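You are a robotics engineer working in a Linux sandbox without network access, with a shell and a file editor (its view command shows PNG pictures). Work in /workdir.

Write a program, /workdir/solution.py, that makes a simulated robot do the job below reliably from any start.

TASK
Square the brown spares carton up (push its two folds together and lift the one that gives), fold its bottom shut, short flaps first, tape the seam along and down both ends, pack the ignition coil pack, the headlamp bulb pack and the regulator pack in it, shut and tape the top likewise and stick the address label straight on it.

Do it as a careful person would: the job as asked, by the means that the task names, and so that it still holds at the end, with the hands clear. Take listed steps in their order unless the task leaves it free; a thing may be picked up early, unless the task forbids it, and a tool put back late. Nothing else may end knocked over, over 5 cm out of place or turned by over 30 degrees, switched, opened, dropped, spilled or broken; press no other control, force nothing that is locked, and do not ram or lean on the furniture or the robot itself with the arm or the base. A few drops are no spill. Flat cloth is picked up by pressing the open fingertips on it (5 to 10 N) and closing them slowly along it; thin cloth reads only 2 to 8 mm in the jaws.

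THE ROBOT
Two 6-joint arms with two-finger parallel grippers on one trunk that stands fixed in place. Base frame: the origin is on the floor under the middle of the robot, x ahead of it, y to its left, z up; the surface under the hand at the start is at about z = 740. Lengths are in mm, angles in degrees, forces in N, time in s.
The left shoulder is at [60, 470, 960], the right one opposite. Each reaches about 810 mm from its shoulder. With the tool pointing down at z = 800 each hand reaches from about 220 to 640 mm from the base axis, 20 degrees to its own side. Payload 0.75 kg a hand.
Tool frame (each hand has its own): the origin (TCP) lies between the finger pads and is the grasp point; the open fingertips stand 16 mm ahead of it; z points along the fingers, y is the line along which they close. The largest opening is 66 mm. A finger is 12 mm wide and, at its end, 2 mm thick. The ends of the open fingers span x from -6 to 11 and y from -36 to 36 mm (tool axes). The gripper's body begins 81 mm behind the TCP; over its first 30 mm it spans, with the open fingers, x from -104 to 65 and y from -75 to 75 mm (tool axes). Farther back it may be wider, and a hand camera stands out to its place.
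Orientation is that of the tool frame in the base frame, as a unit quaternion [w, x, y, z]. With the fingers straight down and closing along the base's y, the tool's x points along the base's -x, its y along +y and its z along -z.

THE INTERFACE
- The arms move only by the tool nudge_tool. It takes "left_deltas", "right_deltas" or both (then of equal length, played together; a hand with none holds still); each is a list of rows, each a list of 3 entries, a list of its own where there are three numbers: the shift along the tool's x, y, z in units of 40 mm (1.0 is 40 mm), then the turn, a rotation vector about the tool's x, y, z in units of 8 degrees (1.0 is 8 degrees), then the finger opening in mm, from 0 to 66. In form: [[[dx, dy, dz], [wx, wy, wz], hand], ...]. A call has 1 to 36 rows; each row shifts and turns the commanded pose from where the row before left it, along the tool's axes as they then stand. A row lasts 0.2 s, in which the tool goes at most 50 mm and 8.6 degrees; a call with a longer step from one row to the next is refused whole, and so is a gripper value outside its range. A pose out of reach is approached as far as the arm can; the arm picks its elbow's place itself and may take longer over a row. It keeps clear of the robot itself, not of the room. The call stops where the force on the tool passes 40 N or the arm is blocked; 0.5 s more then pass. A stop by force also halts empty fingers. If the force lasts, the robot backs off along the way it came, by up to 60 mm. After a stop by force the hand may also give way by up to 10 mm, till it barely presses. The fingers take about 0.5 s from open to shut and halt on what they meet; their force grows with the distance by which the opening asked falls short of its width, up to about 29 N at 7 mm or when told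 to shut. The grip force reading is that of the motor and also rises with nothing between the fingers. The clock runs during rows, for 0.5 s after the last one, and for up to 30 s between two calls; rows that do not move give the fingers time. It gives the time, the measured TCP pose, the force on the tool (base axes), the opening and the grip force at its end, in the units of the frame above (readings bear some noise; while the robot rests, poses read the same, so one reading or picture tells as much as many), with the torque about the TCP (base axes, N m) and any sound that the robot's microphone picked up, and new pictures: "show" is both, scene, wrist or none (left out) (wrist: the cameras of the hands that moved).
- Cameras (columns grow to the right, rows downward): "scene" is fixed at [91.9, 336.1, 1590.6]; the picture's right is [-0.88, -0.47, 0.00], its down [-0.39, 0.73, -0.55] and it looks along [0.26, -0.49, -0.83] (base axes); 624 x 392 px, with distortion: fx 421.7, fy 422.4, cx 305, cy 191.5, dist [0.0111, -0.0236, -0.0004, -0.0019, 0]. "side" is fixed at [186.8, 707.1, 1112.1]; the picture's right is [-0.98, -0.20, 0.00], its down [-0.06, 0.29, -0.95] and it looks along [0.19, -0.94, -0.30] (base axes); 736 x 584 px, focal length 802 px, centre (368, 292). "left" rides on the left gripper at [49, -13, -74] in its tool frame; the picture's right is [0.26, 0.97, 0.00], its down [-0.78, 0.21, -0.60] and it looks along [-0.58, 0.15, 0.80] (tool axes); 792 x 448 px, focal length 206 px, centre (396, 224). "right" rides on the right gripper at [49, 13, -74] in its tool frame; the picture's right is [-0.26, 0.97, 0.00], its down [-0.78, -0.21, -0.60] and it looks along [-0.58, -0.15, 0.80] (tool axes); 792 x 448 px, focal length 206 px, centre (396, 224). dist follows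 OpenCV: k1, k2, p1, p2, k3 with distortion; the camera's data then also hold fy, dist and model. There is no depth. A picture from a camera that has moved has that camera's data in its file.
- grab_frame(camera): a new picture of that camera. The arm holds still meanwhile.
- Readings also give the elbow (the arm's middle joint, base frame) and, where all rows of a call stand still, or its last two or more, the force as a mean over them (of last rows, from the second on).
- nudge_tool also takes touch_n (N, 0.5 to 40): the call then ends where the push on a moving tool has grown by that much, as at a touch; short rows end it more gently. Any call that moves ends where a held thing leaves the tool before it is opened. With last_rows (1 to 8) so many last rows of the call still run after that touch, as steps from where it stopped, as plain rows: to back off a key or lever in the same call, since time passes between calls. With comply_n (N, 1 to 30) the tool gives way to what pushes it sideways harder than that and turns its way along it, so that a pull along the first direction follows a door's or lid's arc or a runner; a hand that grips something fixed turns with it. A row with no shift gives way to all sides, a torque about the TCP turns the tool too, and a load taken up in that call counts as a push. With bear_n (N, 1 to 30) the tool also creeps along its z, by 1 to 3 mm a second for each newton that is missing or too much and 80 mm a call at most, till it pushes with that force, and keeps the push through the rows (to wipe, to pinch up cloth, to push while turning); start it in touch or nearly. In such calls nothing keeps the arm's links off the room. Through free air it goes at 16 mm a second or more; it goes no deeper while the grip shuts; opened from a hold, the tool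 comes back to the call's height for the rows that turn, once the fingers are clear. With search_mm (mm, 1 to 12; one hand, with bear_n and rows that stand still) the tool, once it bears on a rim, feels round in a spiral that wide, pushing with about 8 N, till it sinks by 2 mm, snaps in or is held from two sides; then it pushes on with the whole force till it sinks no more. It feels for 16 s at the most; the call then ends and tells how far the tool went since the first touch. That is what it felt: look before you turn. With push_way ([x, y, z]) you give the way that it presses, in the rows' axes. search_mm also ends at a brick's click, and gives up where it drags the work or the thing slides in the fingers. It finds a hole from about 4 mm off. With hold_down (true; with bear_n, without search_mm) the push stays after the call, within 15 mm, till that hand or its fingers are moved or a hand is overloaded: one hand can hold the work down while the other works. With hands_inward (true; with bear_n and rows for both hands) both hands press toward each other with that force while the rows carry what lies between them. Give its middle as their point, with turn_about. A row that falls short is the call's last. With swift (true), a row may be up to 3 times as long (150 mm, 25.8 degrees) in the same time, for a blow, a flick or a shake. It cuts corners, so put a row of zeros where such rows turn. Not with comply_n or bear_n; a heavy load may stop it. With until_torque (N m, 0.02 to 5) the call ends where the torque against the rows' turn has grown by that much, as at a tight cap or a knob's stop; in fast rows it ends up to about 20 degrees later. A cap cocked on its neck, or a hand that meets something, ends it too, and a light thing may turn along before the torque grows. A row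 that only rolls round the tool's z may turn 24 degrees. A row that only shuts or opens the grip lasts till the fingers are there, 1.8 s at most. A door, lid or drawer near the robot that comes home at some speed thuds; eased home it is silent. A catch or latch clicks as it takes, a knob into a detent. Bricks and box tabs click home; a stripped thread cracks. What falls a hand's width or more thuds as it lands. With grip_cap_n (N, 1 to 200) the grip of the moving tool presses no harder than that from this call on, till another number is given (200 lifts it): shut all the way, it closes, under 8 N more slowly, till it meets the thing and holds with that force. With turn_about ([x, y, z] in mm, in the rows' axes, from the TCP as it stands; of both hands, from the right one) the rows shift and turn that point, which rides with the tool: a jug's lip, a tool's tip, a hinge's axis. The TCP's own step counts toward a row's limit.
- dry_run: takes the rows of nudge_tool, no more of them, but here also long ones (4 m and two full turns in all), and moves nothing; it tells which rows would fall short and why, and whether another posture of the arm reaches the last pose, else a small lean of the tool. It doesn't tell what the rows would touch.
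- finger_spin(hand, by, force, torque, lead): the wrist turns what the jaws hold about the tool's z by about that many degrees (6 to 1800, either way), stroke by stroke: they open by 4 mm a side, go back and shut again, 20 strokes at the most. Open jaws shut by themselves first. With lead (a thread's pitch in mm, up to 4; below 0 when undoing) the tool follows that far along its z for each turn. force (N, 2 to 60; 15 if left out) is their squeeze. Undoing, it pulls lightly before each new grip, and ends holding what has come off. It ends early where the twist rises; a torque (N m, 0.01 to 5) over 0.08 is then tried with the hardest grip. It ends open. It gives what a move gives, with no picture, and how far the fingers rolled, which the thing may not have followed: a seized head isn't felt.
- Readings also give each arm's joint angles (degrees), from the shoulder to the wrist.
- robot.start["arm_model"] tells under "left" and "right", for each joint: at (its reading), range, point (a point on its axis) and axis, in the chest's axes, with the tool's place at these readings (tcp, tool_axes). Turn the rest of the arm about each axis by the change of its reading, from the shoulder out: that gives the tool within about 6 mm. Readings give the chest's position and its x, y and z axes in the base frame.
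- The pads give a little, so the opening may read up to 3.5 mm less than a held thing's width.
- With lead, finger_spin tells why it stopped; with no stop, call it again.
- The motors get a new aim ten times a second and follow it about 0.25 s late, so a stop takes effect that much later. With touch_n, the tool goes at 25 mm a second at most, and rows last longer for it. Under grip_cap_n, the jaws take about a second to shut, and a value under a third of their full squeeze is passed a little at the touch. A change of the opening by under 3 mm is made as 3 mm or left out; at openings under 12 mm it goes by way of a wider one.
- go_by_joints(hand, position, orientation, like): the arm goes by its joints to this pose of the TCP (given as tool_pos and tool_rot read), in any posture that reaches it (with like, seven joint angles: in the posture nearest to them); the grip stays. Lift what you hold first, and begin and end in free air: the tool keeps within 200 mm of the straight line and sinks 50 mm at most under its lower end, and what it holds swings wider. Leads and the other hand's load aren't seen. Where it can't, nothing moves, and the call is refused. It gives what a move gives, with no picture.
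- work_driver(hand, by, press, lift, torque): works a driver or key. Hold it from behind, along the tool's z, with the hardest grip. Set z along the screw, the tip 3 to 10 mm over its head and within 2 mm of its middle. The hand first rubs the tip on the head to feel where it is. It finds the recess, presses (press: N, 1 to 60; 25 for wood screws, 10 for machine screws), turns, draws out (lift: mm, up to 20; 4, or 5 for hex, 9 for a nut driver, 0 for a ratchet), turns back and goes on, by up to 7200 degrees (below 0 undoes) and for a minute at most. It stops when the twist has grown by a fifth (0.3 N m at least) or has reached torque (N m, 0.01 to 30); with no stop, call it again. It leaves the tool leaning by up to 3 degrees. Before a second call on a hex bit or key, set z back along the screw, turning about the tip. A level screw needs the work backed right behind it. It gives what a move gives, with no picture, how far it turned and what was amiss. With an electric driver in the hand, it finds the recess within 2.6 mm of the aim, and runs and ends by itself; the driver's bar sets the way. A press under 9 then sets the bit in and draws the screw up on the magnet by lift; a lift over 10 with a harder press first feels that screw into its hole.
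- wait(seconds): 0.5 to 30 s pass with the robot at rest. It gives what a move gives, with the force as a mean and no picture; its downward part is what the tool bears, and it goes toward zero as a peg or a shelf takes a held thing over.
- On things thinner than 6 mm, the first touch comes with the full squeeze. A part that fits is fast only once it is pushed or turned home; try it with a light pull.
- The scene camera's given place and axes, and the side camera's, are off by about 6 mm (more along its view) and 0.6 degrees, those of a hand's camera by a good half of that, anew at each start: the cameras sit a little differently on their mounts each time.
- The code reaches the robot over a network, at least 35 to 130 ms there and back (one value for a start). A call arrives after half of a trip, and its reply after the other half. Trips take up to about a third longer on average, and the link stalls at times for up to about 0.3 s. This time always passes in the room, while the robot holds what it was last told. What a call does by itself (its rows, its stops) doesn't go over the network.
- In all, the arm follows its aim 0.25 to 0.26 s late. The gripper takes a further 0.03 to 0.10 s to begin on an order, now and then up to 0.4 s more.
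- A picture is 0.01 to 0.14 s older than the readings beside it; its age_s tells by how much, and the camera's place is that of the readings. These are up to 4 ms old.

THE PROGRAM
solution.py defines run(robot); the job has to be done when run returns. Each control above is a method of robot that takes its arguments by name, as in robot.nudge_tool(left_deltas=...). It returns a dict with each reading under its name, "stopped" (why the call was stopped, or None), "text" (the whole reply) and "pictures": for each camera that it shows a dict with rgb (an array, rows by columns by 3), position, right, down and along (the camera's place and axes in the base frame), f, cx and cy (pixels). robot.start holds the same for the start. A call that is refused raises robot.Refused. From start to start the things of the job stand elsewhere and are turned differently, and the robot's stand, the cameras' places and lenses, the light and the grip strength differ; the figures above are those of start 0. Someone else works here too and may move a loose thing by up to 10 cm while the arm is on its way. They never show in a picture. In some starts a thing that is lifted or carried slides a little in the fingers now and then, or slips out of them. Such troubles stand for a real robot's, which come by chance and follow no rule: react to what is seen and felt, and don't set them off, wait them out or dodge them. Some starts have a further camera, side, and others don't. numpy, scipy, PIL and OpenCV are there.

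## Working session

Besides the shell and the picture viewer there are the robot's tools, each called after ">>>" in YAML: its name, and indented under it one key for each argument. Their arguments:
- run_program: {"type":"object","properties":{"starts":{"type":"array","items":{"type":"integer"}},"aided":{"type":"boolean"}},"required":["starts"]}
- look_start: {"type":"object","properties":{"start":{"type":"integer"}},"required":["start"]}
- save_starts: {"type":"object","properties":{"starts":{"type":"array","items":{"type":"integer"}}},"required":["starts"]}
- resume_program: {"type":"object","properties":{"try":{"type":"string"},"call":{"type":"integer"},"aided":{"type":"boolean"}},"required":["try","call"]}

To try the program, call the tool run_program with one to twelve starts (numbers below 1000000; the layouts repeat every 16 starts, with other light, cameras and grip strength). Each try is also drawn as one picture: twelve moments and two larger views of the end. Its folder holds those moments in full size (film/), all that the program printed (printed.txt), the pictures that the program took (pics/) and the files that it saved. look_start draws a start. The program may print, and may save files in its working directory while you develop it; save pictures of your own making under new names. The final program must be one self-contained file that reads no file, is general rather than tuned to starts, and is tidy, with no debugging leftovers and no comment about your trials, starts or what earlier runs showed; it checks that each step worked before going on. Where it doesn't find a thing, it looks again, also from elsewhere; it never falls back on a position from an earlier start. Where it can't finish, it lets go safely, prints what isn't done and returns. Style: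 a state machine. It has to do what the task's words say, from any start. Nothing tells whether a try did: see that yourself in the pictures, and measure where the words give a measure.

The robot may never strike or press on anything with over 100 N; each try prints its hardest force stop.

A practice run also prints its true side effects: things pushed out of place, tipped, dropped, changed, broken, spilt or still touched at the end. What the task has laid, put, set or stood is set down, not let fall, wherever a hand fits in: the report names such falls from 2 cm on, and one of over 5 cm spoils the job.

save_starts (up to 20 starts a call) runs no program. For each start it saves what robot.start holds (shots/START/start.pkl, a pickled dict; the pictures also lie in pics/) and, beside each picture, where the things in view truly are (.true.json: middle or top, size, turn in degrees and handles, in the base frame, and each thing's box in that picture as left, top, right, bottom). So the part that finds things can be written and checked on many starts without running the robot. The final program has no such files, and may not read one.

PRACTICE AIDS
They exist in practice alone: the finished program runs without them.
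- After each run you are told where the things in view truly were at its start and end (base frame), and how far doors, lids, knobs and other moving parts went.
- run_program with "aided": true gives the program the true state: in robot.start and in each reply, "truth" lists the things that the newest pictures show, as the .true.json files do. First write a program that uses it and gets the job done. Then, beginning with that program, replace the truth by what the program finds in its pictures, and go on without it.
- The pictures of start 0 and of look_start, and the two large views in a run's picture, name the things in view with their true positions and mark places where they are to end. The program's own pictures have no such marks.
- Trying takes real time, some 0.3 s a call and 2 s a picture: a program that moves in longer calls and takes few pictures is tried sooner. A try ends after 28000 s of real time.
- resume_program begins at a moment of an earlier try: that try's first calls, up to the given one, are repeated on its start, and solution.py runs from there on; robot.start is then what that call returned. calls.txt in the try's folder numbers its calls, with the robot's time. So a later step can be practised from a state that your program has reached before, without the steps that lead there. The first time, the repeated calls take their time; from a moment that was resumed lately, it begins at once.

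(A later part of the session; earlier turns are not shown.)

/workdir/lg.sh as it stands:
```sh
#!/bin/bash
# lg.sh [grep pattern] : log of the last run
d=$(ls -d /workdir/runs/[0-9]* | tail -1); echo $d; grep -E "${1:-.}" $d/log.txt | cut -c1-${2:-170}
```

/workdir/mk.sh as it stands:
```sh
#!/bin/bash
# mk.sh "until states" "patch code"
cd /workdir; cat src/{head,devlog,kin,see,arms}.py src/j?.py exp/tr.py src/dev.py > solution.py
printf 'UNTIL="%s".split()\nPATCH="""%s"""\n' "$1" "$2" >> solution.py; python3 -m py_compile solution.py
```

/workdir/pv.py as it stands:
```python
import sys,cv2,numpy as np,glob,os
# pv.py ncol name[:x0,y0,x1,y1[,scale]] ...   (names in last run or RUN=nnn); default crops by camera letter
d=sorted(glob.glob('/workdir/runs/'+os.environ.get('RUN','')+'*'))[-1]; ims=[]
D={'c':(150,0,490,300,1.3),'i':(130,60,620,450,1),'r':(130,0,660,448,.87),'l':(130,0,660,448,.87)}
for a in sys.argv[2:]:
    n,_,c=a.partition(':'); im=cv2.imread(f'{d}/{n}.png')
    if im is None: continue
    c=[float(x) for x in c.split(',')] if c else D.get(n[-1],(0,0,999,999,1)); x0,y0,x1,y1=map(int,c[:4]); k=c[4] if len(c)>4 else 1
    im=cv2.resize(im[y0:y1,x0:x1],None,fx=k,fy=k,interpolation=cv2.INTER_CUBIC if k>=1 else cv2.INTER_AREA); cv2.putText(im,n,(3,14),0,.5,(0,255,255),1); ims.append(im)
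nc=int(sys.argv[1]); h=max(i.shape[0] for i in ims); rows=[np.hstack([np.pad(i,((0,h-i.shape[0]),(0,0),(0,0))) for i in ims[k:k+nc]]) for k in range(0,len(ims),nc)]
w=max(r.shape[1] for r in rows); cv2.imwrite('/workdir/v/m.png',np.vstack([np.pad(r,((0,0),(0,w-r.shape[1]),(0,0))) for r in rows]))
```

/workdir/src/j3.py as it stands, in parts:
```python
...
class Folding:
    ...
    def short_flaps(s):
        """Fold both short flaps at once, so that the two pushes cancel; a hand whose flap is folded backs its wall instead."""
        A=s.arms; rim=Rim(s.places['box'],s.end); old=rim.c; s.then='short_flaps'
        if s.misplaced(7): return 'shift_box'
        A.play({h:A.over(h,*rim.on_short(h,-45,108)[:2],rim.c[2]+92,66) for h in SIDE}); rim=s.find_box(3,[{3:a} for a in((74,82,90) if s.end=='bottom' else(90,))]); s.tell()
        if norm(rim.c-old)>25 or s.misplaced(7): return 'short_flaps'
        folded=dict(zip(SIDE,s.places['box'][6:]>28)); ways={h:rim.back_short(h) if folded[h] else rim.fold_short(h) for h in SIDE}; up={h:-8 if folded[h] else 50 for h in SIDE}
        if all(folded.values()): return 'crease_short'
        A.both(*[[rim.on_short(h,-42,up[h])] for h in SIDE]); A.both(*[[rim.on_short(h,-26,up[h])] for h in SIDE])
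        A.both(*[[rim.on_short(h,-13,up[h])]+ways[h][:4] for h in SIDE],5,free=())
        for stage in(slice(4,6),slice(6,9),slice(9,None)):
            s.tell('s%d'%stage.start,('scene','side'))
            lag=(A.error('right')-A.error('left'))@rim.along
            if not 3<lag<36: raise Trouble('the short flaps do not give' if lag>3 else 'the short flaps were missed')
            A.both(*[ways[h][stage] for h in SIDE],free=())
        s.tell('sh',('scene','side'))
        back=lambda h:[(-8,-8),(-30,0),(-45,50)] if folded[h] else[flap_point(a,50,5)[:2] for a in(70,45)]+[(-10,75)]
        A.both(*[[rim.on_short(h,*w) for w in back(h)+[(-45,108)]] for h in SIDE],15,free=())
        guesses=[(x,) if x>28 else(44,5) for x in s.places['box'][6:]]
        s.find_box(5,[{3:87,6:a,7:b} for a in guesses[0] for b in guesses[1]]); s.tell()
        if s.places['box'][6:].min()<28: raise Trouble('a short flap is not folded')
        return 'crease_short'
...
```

```bash
cd /workdir && ./lg.sh . 200 | sed -E 's/ hz -1.00//; s/ T [-0-9]+\/[-0-9]+\/[-0-9]+\/[-0-9]+ \|/ |/; s/ g66//g' | grep -v "T lo" | cut -c1-130
```

```text
/workdir/runs/116_start37
resumed (np.float64(0.20000000000004547), '/workdir/runs/112_start37/job.pkl')
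== short_flaps call 100 t=240 real=0
   found 104 [360.6, -172.6, -46.8, 79.4, 2.9, 1.4, 0.9, -3.2] [0.8 0.8] 0.56
   T  c 360 -171 866 l -46/0 th 80 B 0/0/0/0 | l e -2 3 -2 f 0 0 -2 r e 0 1 -2 f 0 -1 0
   T s4 c 357 -176 866 l -43/0 th 85 B 0/0/14/15 | l e -7 -4 -1 f 4 -2 0 r e 5 -9 -2 f -4 4 -2
   T s6 c 364 -182 866 l -42/0 th 92 B 0/1/14/33 | l e -10 -3 -9 f 3 0 2 r e 7 -10 -2 f -3 5 -3
   T s9 c 369 -189 866 l -41/0 th 96 B -4/1/14/52 | l e -22 -7 -7 f 8 -5 0 g65 r e 9 -13 0 f -5 6 -5
   T sh c 393 -213 866 l -36/-0 th 90 B -2/1/3/62 | l e 1 1 -12 f -2 4 1 r e 0 1 1 f -1 -1 -3
   found 123 [391.5, -215.0, -36.4, 89.5, -0.6, 1.1, 7.0, 40.8] [0.8 0.9] 0.63
   T  c 392 -213 866 l -36/0 th 90 B -2/1/3/37 | l e -1 0 -5 f 1 -2 1 r e -2 -3 2 f 0 0 0
short_flaps: a short flap is not folded
   T tr3 c 392 -213 866 l -36/0 th 90 B -2/1/3/37 | l e -1 0 -5 f 1 -2 1 r e -2 -3 2 f 0 0 0
== recover call 120 t=262 real=51
== spread call 131 t=275 real=54
   found 135 [391.9, -215.3, -36.5, 91.3, 0.0, 2.4, 4.6, 39.1] [1. 1.] 0.56
   T f4 c 392 -213 866 l -36/0 th 90 B -2/1/3/37 | l e 4 -1 2 f 0 0 0 r e 1 0 -4 f -1 0 2 g50
   T  c 390 -211 867 l -36/0 th 87 B -1/1/3/37 | l e 4 0 3 f 0 0 -1 r e 1 -1 -1 f -1 -1 2 g3
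   T r0 c 388 -211 867 l -36/-0 th 86 B -1/-3/3/37 | l e 4 0 3 f 0 0 -1 r e 0 -2 -1 f 0 1 -2 g3
   T  c 387 -212 866 l -36/0 th 86 B -1/-1/3/37 | l e 4 0 4 f 0 0 -2 r e -1 -2 0 f 0 0 1 g30
   found 152 [386.5, -213.2, -36.3, 86.0, -1.6, 0.1, 4.9, 38.3] [0.9 0.9] 0.56
   T f4 c 386 -212 866 l -36/-0 th 86 B -1/-1/3/37 | l e -1 0 -1 f 0 0 0 r e -1 -1 2 f 0 0 -1 g50
   T  c 386 -212 866 l -36/-0 th 86 B -1/-1/3/37 | l e -2 0 -2 f 0 0 1 r e -2 0 0 f 1 0 1 g3
   T r0 c 388 -212 867 l -36/0 th 86 B -4/-1/3/37 | l e -1 0 -2 f 0 0 0 r e -1 0 0 f 0 0 -3 g3
   T  c 389 -211 866 l -36/-0 th 86 B -1/-1/3/37 | l e -2 0 -2 f 0 0 0 r e -1 1 -2 f 0 0 1 g30
== short_flaps call 164 t=311 real=97
== shift_box call 164 t=311 real=97
   found 169 [388.3, -213.1, -35.8, 85.3, -0.9, -0.9, 4.2, 38.9] [0.9 0.9] 0.53
   T f4 c 389 -211 866 l -36/-0 th 86 B -1/-1/3/37 | l e -1 0 -2 f 0 1 0 r e 0 -1 -2 f 0 0 1 g50
   T  c 388 -211 867 l -36/0 th 86 B -1/-1/3/37 | l e -2 1 -2 f 1 0 0 r e 0 -1 -2 f -1 -1 3 g3
== place_box call 174 t=319 real=108
== short_flaps call 178 t=325 real=116
   found 182 [367.1, -187.5, -46.2, 85.1, 0.2, -1.3, 6.8, 42.5] [0.8 0.8] 0.63
   T  c 365 -186 866 l -45/0 th 84 B -1/-1/3/37 | l e -3 -2 -1 f 0 0 -1 r e 0 -1 -2 f -1 0 1
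   T s4 c 360 -186 866 l -42/-0 th 84 B 0/-1/17/37 | l e -10 -2 -1 f 4 -1 0 r e 1 -1 -4 f -2 1 1
   T s6 c 359 -188 866 l -41/-0 th 85 B 0/-1/29/37 | l e -14 -2 -5 f 6 -5 -1 r e 1 -2 -4 f -2 2 0
   T s9 c 364 -198 866 l -41/0 th 84 B -1/-2/33/37 | l e -17 -4 4 f 8 -8 -6 r e 6 -12 -3 f -4 7 -1
   T sh c 365 -206 866 l -40/-0 th 86 B -1/-2/48/37 | l e -22 -10 26 f 11 -14 -18 r e 9 -18 -3 f -6 8 -2
   found 201 [376.0, -198.0, -44.0, 84.4, 1.3, 0.0, 26.1, 40.1] [0.8 0.9] 0.65
   T  c 378 -196 866 l -44/0 th 85 B 0/-2/23/37 | l e 1 1 -7 f -1 2 2 r e 1 0 0 f -1 0 0
short_flaps: a short flap is not folded
   T tr4 c 378 -196 866 l -44/0 th 85 B 0/-2/23/37 | l e 1 1 -7 f -1 2 2 r e 1 0 0 f -1 0 0
== recover call 198 t=347 real=151
== spread call 209 t=353 real=154
   found 213 [377.9, -201.7, -44.4, 85.2, 2.8, -2.6, 24.5, 41.6] [1. 1.] 0.58
   T f4 c 378 -196 866 l -44/0 th 85 B 0/-2/23/37 | l e 4 3 1 f 0 0 -1 r e 1 2 -3 f 0 0 1 g50
   T  c 377 -198 867 l -44/-0 th 85 B 0/-1/23/37 | l e 4 3 3 f 0 0 -2 r e 2 -2 -1 f -1 0 2 g3
   T r0 c 376 -198 867 l -44/0 th 85 B 0/-3/23/37 | l e 4 3 3 f 0 0 -2 r e 0 -2 -1 f 0 1 -2 g3
   T  c 375 -196 866 l -44/-0 th 85 B 0/-1/23/37 | l e 4 4 4 f 0 0 -2 r e -1 -2 1 f 0 0 0 g30
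   found 230 [372.3, -201.2, -44.5, 85.3, 3.8, -2.3, 25.6, 39.4] [0.9 0.9] 0.58
   T f4 c 376 -196 866 l -44/0 th 85 B 0/-1/23/37 | l e 1 3 -1 f 0 0 0 r e 2 0 0 f -1 0 0 g50
   T  c 372 -200 867 l -44/-0 th 85 B 0/-1/23/37 | l e 1 2 -1 f 0 0 0 r e -2 -1 -2 f 0 -1 4 g3
   T r0 c 372 -202 867 l -44/-0 th 85 B -3/-1/23/37 | l e 1 2 0 f 0 0 0 r e -2 -2 -1 f 1 1 -2 g3
   T  c 372 -205 866 l -44/0 th 84 B -1/-1/23/37 | l e 1 2 0 f 0 0 0 r e -3 3 0 f 1 0 0 g30
== short_flaps call 242 t=389 real=199
   found 247 [368.5, -208.8, -43.3, 83.8, 3.0, -2.0, 22.7, 41.9] [0.8 0.8] 0.64
   T  c 372 -205 866 l -44/0 th 84 B -1/-1/23/37 | l e -5 -3 0 f 1 0 0 r e 0 -3 0 f 0 0 0
   T s4 c 362 -200 866 l -42/-0 th 84 B -1/-1/29/37 | l e 0 -1 -1 f 1 0 0 r e -1 3 -4 f -1 0 2
short_flaps: the short flaps were missed
   T tr5 c 362 -200 866 l -42/-0 th 84 B -1/-1/29/37 | l e 0 -1 -1 f 1 0 0 r e -1 3 -4 f -1 0 2
== recover call 251 t=403 real=219
== spread call 260 t=408 real=224
   found 264 [361.6, -206.0, -42.4, 84.0, 2.3, -2.0, 23.9, 42.1] [0.9 0.9] 0.55
   T f4 c 362 -200 866 l -42/-0 th 84 B -1/-1/23/37 | l e 0 3 -4 f 0 1 1 r e 0 1 -3 f -1 -1 2 g50
   T  c 361 -201 866 l -42/-0 th 84 B -1/-1/23/37 | l e 0 4 -3 f 0 0 0 r e -1 1 -2 f -1 -1 2 g3
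   T r0 c 362 -204 867 l -42/0 th 84 B -1/-3/23/37 | l e 0 4 -3 f 0 0 0 r e 0 -2 -2 f 0 1 -2 g3
   T  c 361 -203 866 l -42/0 th 84 B -1/-1/23/37 | l e 0 4 -3 f 0 0 0 r e -1 -1 1 f 0 0 0 g30
   found 281 [360.3, -205.3, -41.8, 84.4, 0.0, -1.7, 24.1, 39.7] [0.9 0.9] 0.54
   T f4 c 361 -202 866 l -42/-0 th 84 B -1/-1/23/37 | l e 0 1 -1 f 0 1 0 r e 0 -3 0 f -1 0 0 g50
   T  c 361 -203 867 l -42/0 th 84 B 0/-1/23/37 | l e -1 1 -1 f 0 0 0 r e -1 1 -1 f -1 -1 3 g3
   T r0 c 360 -204 867 l -42/0 th 84 B -2/-1/23/37 | l e -1 1 -1 f 0 0 0 r e -1 0 0 f 1 1 -3 g3
   T  c 360 -207 866 l -41/0 th 84 B -2/-1/23/37 | l e -1 1 -1 f 0 0 0 r e -1 0 1 f 1 0 -1 g30
== short_flaps call 293 t=443 real=268
   found 298 [360.6, -209.6, -42.1, 84.6, 1.7, -1.3, 23.1, 41.2] [0.8 0.8] 0.63
   T  c 360 -207 866 l -41/0 th 84 B -2/-1/23/37 | l e -3 -2 -2 f 0 0 -1 r e 1 0 -1 f 2 1 -2
   T s4 c 352 -204 866 l -40/-0 th 84 B -1/-1/28/37 | l e -1 -3 1 f 1 0 0 r e -2 1 -3 f 1 1 0
short_flaps: the short flaps were missed
   T tr6 c 352 -204 866 l -40/-0 th 84 B -1/-1/28/37 | l e -1 -3 1 f 1 0 0 r e -2 1 -3 f 1 1 0
== finish call 302 t=457 real=288
   T n c 352 -204 866 l -40/0 th 84 B 0/-1/23/37 | l e -1 -1 -1 f -1 4 1 r e -1 -2 2 f 1 0 -2
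Not done: folding the bottom, taping the bottom, packing, folding the top, taping the top, sticking the label on straight
== end call 314 t=469 real=298
```

```bash
cd /workdir && python3 pv.py 4 s9c:240,60,480,280,1.9 shc:240,60,480,280,1.9 s9i:280,270,620,584,1.3 shi:280,270,620,584,1.3
```

```text
(no output)
```

View /workdir/v/m.png

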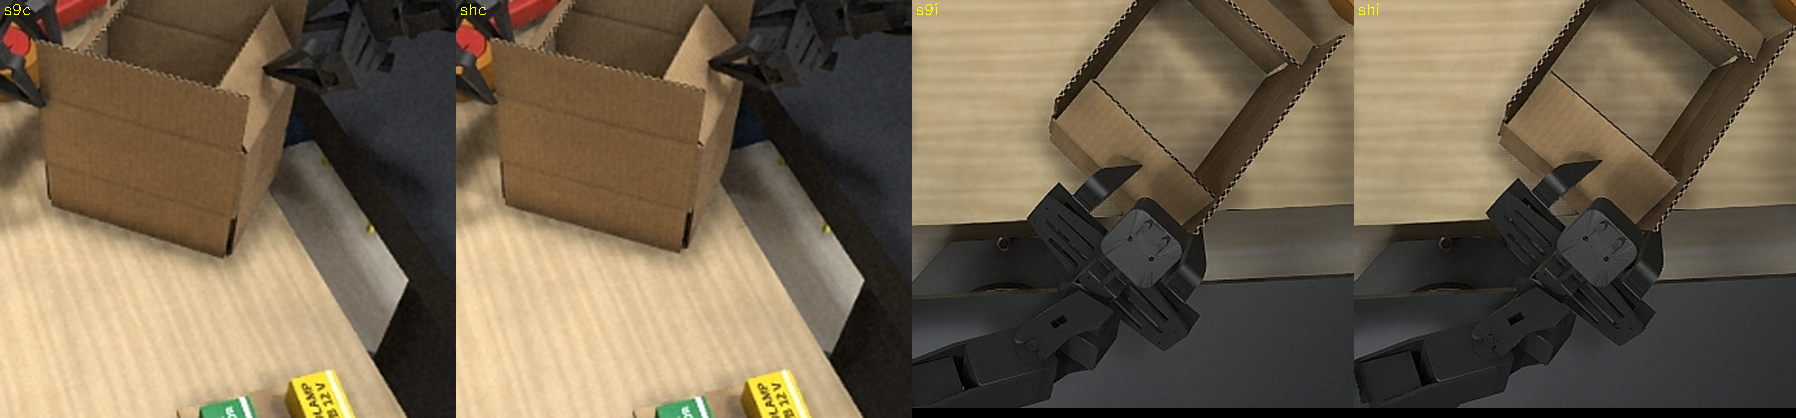

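```bash
cd /workdir && for d in runs/104_*; do grep -h -E "T s[469h]" $d/log.txt | head -4 | sed -E 's/.*l (-[0-9]+)\/.* th ([0-9]+) B ([-0-9]+)\/([-0-9]+)\/([-0-9]+)\/([-0-9]+).*l e ([-0-9 ]*) f ([-0-9 ]*) g.*r e .* f ([-0-9 ]*) g.*/y\1 th\2 \5\/\6 L\8 R\9/' | tr '\n' '|'; echo; done; sed -i "s/s.tell('s%d'%stage.start,('scene','side'))/s.tell('s%d'%stage.start,('scene','side','left'))/; s/s.tell('sh',('scene','side'))/s.tell('sh',('scene','side','left'))/" src/j3.py; ./mk.sh "recover crease_short" "AIDED=True"
```

```text
y-47 th88 16/14 L4 -5 -2 R-3 4 -1|y-47 th88 31/26 L3 -2 0 R-2 5 -3|y-47 th90 49/48 L6 -8 -3 R-3 4 -4|y-47 th90 88/84 L1 -1 -6 R-3 2 -4|
y-47 th94 14/14 L5 -5 -1 R-3 4 0|y-47 th94 28/26 L5 -5 -1 R-3 4 -2|y-47 th95 48/45 L6 -7 -1 R-3 5 -4|y-46 th92 86/84 L2 -1 -6 R-3 3 -6|
y-42 th85 14/14 L6 -6 -2 R-4 3 -1|y-41 th86 23/28 L6 -4 -1 R-3 5 -4|y-40 th87 36/50 L8 -9 -5 R-4 5 -5|y-40 th88 69/87 L3 -3 -11 R-2 1 -4|
y-45 th87 14/14 L4 -3 -1 R-4 3 0|y-44 th92 20/29 L4 -2 0 R-4 5 -2|y-43 th93 37/49 L6 -5 -5 R-4 5 -5|y-43 th92 89/88 L2 -2 -9 R-3 3 -5|
y-44 th85 16/15 L4 -2 -1 R-3 4 -2|y-44 th86 31/28 L4 -3 0 R-2 5 -4|y-43 th87 44/49 L6 -7 -5 R-4 5 -5|y-42 th87 82/84 L3 -3 -8 R-1 3 -5|
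y-47 th86 15/13 L4 -4 0 R-3 4 -2|y-46 th87 29/27 L4 -5 -2 R-2 5 -3|y-46 th88 49/48 L4 -4 -2 R-3 5 -3|y-46 th88 90/84 L2 -3 -4 R-2 4 -5|
y-44 th85 14/14 L4 -4 -1 R-4 3 -1|y-43 th86 25/25 L6 -6 -2 R-4 4 -4|y-42 th86 38/46 L7 -9 -6 R-5 5 -6|y-42 th87 75/87 L3 -3 -10 R-3 2 -5|
y-47 th89 18/15 L4 -3 0 R-3 4 -2|y-47 th89 33/27 L4 -3 -2 R-2 5 -3|y-46 th90 53/49 L4 -4 -2 R-2 4 -3|y-46 th90 91/85 L1 0 -5 R0 3 -5|
```

>>> resume_program:
  try: "112_start37"
  call: 100
  aided: true

```text
start 37: the program ran to its end; ended at 265 s after 28 calls; force stops 0; side effects: none; picture: runs/117_start37/film.png
truly, at the start (base frame, mm): brown spares carton middle [457.0, -121.0, 742.0], turned -85.0 degrees; ignition coil pack middle [398.0, 261.0, 770.0], turned -96.0 degrees; brown spares carton inside top [413.0, -125.0, 818.0], turned -85.0 degrees; headlamp bulb pack middle [342.0, 158.0, 771.0], turned -96.0 degrees; regulator pack middle [431.0, 149.0, 767.0], turned -96.0 degrees; address label middle [582.0, 211.0, 815.0], turned -98.0 degrees; small goods board middle [391.0, 193.0, 744.0], turned -96.0 degrees; brown spares carton left bottom flap middle [369.0, -94.0, 748.0], turned to 0.0 degrees (shut 90.0, open 0.0); brown spares carton front bottom flap middle [369.0, -129.0, 742.0], turned to 0.0 degrees (shut 90.0, open 0.0); brown spares carton left wall middle [454.0, -86.0, 748.0], turned to 2.0 degrees (shut 90.0, open 0.0); brown spares carton back bottom flap middle [382.0, -279.0, 751.0], turned to 0.0 degrees (shut 90.0, open 0.0); label feeder middle [608.0, 207.0, 777.0], turned -98.0 degrees; brown spares carton back wall middle [471.0, -271.0, 751.0], turned to 178.0 degrees (shut 90.0, open 0.0); brown spares carton left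 top flap middle [539.0, -79.0, 748.0], turned to 0.0 degrees (shut 90.0, open 0.0); brown spares carton front top flap middle [546.0, -113.0, 742.0], turned to 0.0 degrees (shut 90.0, open 0.0); brown spares carton back top flap middle [559.0, -262.0, 751.0], turned to 0.0 degrees (shut 90.0, open 0.0)
truly, at the end (base frame, mm): brown spares carton middle [304.0, -223.0, 866.0], turned -45.0 degrees; ignition coil pack middle [398.0, 261.0, 770.0], turned -96.0 degrees; brown spares carton inside top [358.0, -169.0, 911.0], turned -45.0 degrees; headlamp bulb pack middle [342.0, 158.0, 771.0], turned -96.0 degrees; regulator pack middle [431.0, 149.0, 767.0], turned -96.0 degrees; address label middle [582.0, 211.0, 815.0], turned -98.0 degrees; brown spares carton left bottom flap middle [300.0, -113.0, 939.0], turned to 47.0 degrees (shut 90.0, open 0.0); brown spares carton right bottom flap middle [422.0, -232.0, 942.0], turned to 41.4 degrees (shut 90.0, open 0.0); brown spares carton left wall middle [281.0, -92.0, 866.0], turned to 87.4 degrees (shut 90.0, open 0.0); brown spares carton back bottom flap middle [416.0, -120.0, 955.0], turned to 1.1 degrees (shut 90.0, open 0.0); brown spares carton front bottom flap middle [304.0, -223.0, 955.0], turned to 0.9 degrees (shut 90.0, open 0.0); brown spares carton right wall middle [439.0, -250.0, 866.0], turned to 87.4 degrees (shut 90.0, open 0.0); brown spares carton back wall middle [417.0, -119.0, 866.0], turned to 92.6 degrees (shut 90.0, open 0.0); brown spares carton left top flap middle [281.0, -92.0, 782.0], turned to 0.0 degrees (shut 90.0, open 0.0); brown spares carton right top flap middle [439.0, -250.0, 782.0], turned to -0.0 degrees (shut 90.0, open 0.0); brown spares carton front top flap middle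 [304.0, -223.0, 778.0], turned to 0.1 degrees (shut 90.0, open 0.0)
truly, parts that move: brown spares carton left bottom flap turns from 90 (shut) to 0 (open) degrees: 0 at the start, 0 to 93.3 on the way, 47 at the end; brown spares carton front bottom flap turns from 90 (shut) to 0 (open) degrees: 0 at the start, 0 to 1.3 on the way, 0.9 at the end; brown spares carton left wall turns from 90 (shut) to 0 (open) degrees: 2 at the start, 2 to 87.7 on the way, 87.4 at the end; brown spares carton back bottom flap turns from 90 (shut) to 0 (open) degrees: 0 at the start, 0 to 1.4 on the way, 1.1 at the end; brown spares carton back wall turns from 90 (shut) to 0 (open) degrees: 178 at the start, 92.3 to 178 on the way, 92.6 at the end; brown spares carton left top flap turns from 90 (shut) to 0 (open) degrees: 0 at the start, 0 to 0 on the way, 0 at the end; brown spares carton front top flap turns from 90 (shut) to 0 (open) degrees: 0 at the start, 0 to 1.2 on the way, 0.1 at the end; brown spares carton back top flap turns from 90 (shut) to 0 (open) degrees: 0 at the start, 0 to 0 on the way, -0 at the end
```

```bash
cd /workdir && ./lg.sh "T s" 200; python3 pv.py 3 s4l:100,0,700,448,0.9 s6l:100,0,700,448,0.9 s9l:100,0,700,448,0.9
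```

```text
/workdir/runs/117_start37
   T s4 c 358 -175 866 l -44/0 hz -1.00 th 85 B 0/0/14/14 T 1/-/0/0 | l e -7 -3 -1 f 3 -2 0 g66 r e 5 -10 -2 f -3 4 -1 g66
   T s6 c 360 -178 866 l -43/0 hz -1.00 th 87 B 0/0/22/29 T 1/-/0/0 | l e -9 -3 -5 f 4 -2 0 g66 r e 6 -10 -1 f -3 5 -4 g66
   T s9 c 361 -179 866 l -42/-0 hz -1.00 th 88 B 1/1/46/45 T 1/-/0/0 | l e -10 -3 -2 f 5 -4 -3 g66 r e 8 -12 2 f -5 5 -6 g66
   T sh c 362 -178 866 l -42/0 hz -1.00 th 88 B 1/1/93/84 T 0/-/0/0 | l e -7 -5 2 f 1 0 -6 g66 r e 5 -9 0 f -3 2 -4 g66
```

View /workdir/v/m.png

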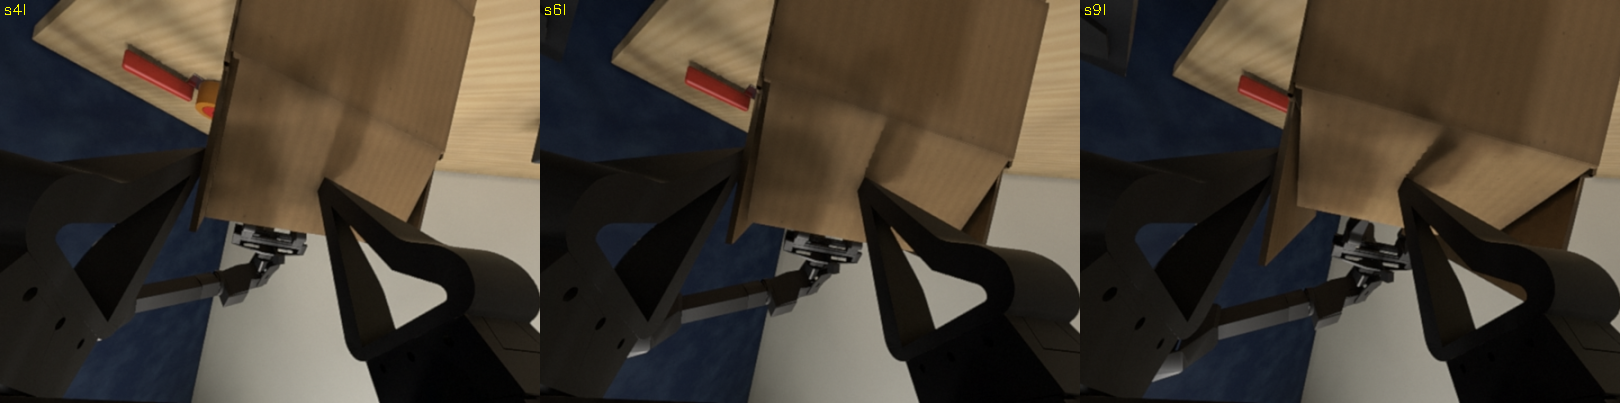

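```bash
cd /workdir && ls && wc -l src/*
```

```text
__pycache__
b.sh
cal.pkl
cal.py
ch.py
chk.py
crop.py
d1.py
d2.py
dev.py
ed.py
exp
f1.py
final.py
fitK.py
fitf.py
fitf2.py
fitk.py
fix0.pkl
fix10.pkl
fix5.pkl
hull.py
hull2.py
info.txt
k1.py
k2.py
k3.py
k4.py
k5.py
k6.py
last.sh
lay.pkl
lay.py
lay2.py
lg.sh
mk.sh
mock.py
mont.py
names.py
o1.py
o10.py
o11.py
o12.py
o13.py
o14.py
o15.py
o16.py
o17.py
o18.py
o19.py
o2.py
o20.py
o21.py
o22.py
o23.py
o24.py
o25.py
o3.py
o4.py
o5.py
o6.py
o7.py
o8.py
o9.py
ov.py
pdev.py
pics
pj.py
pretty.py
pv.py
reach.py
runs
shots
sm.sh
solution.py
src
src_102
src_104
start0
t1.py
t10.py
t11.py
t12.py
t2.py
t3.py
t4.py
t5.py
t6.py
t7.py
t8.py
t9.py
tidy.py
tools_show.py
top.py
two.py
up.py
v
   121 src/arms.py
   133 src/arms0.py
    36 src/base0.py
    80 src/dev.py
     3 src/devlog.py
     7 src/head.py
    68 src/j1.py
   133 src/j2.py
   139 src/j3.py
   112 src/j4.py
    43 src/j5.py
   129 src/j6.py
    46 src/j7.py
    54 src/j9.py
    49 src/kin.py
   256 src/see.py
  1409 total
```

```bash
cd /workdir && cat src/j1.py
```

```text
SURVEY={'left':((300,70,910,0,45,200),(430,140,920,-70,20,220),(390,0,920,-30,30,150),(440,20,910,-110,50,150),(380,260,980,-90,50,120)),
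        'right':((310,-300,960,-20,35,150),(300,-310,950,50,50,210),(430,-480,910,100,30,210),(440,-440,930,110,0,130),(400,-520,940,80,50,110))}
PARKS=[V(a,-42,128,0,75,0) for a in(0,-35,35,-70,70)]+[V(a,10,90,0,5,0) for a in(-35,70)]
def hidden_share(hand,q,eye,points):
    """The share of the points that the arm hides from the eye."""
    p,R,elbow,wrist=fk(hand,q,True); k=np.linspace(0,1,7)[:,None]; rays=points-eye; rays/=norm(rays,axis=1)[:,None]
    balls=np.vstack([a+(b-a)*k for a,b in((shoulder(hand),elbow),(elbow,wrist),(wrist,p))])
    return (norm(np.cross(rays[:,None],balls-eye),axis=2)<np.r_[[45]*15,60,95,100,85,55,40]).any(1).mean()
def vantage(hand,target,far=270,tilt=40,swing=0):
    """A pose from which the hand's camera sees the target just ahead of the fingers."""
    R=tilted(rz(np.radians(swing))@((target-shoulder(hand))*[1,1,0]),tilt)
    for more in range(0,200,20):
        p=target-R@(CAMP[hand]+(far+more)*V(-.17,0,.98))
        if margin(ik(hand,p,R))>12: break
    return p,R
class Looking:
    """Finding things with the cameras."""
    def view(s,name):
        pic=s.robot.grab_frame(camera=name)['pictures'][name]
        return s.rig.view(name,pic,None if name=='scene' else s.arms.raw(name))
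    def park(s,floor):
        """Take both arms out of the scene camera's way."""
        eye=V(*s.robot.start['pictures']['scene']['position']) if s.eye is None else s.eye; s.eye=eye
        area=np.stack(np.meshgrid(np.arange(280,620,40.),np.arange(-620,320,40.),[760]),-1).reshape(-1,3)
        s.arms.play({h:s.arms.over(h,*fk(h,min(PARKS,key=lambda q:round(hidden_share(h,q,eye,area)*25))),floor,66) for h in SIDE})
    def locate(s,what,make,guesses,spread,cameras,target,floor,least=.4,wide=(110,7,36,6)):
        """Fit a model near one of the guesses; failing that search widely, then look again from elsewhere."""
        A=s.arms; home={h:A.goal[h] for h in SIDE if h in cameras and not A.laden(h)}
        for swing in(None,0,25) if home else(None,):
            if swing is not None: A.play({h:A.over(h,*vantage(h,target,swing=swing*SIDE[h]),floor) for h in home})
            views=[s.view(c) for c in cameras]; best=lambda starts:max((fit(views,make,y,spread,(8,6,4,3)) for x in starts for y in(x,search(views,make,x,15,3,6,3))),key=lambda f:f[2])
            found=best(guesses)
            if found[2]<least+.12:
                other=best([search(views,make,x,*wide) for x in guesses])
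                if other[2]>found[2]+.05: found=other
            print('   found',s.robot.n,np.round(found[0],1).tolist(),np.round(found[1][:2],1),round(found[2],2))
            if found[2]>=least and found[1][:2].max()<3:
                if swing is not None and norm(found[0][:2]-guesses[0][:2])<25: A.play({h:A.over(h,*home[h],floor) for h in home})
                return found[0]
        raise Trouble(f'the {what} is not to be seen')
    def look_round(s,target,floor):
        """The scene with both arms parked, and a place in it as the nearer hand sees it from three sides."""
        A=s.arms; s.park(floor); views=[s.view('scene')]; place=target(views[0]); h='left' if place[1]>0 else 'right'
        for swing in(-35,0,35):
            with suppress(OutOfReach): A.play({h:A.over(h,*vantage(h,place,swing=swing),floor)}); views.append(s.view(h))
        return views,place
    def survey(s):
        """Look over the table from several places; find the things and calibrate cameras and joints on them."""
        s.rig.fix=np.zeros(30); s.rig.levels={}; s.arms.reset(); s.park(900); scene=s.view('scene'); views=[scene]
        for poses in zip(*SURVEY.values()):
            s.arms.play({h:s.arms.over(h,V(*w[:3]),tilted(heading(w[3]),*w[4:]),860) for h,w in zip(SURVEY,poses)})
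            views+=[s.view(h) for h in SIDE]
        s.rig.levels={c:np.median([v.levels for v in views if v.name==c],0) for c in('scene',*SIDE)}
        seen={n:spot(scene,n) for n in THINGS}; places={n:x for n,(x,share) in seen.items() if share>.45}
        if len(places)<3: raise Trouble('too few things are in sight')
        for _ in range(2):
            s.places,shares=s.rig.calibrate(views,places); places=dict(s.places)
            if len(places)==len(THINGS): break
            for n in set(THINGS)-set(places):
                x,_,share=max((fit(views,THINGS[n],spot(v,n)[0],(8,8,6)) for v in views[::1+(n=='flat')]),key=lambda f:f[2]*(f[1][:2].max()<2))
                if share<.35: raise Trouble(f'the {n} is not to be seen')
                places[n]=x
        s.unpacked=[Pack(k,size,None).resting(s.places[k],TABLE+9) for k,size in PACKS.items()]
        s.arms.reset(); packs=sum((pack.shape() for pack in s.unpacked[1:]),s.unpacked[0].shape())
        x=search([scene],BOARD,V(*packs.C.mean(0)[:2],s.places[BLUE][2]),16,4,10,5); s.places['board']=fit([scene],lambda x:BOARD(x)+packs,x,(8,8,6))[0]
        if min(np.median([a for n,a in shares if n==c]) for c in('scene',*SIDE))<.35: raise Trouble('the pictures do not agree')
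        return 'draw_near'
```

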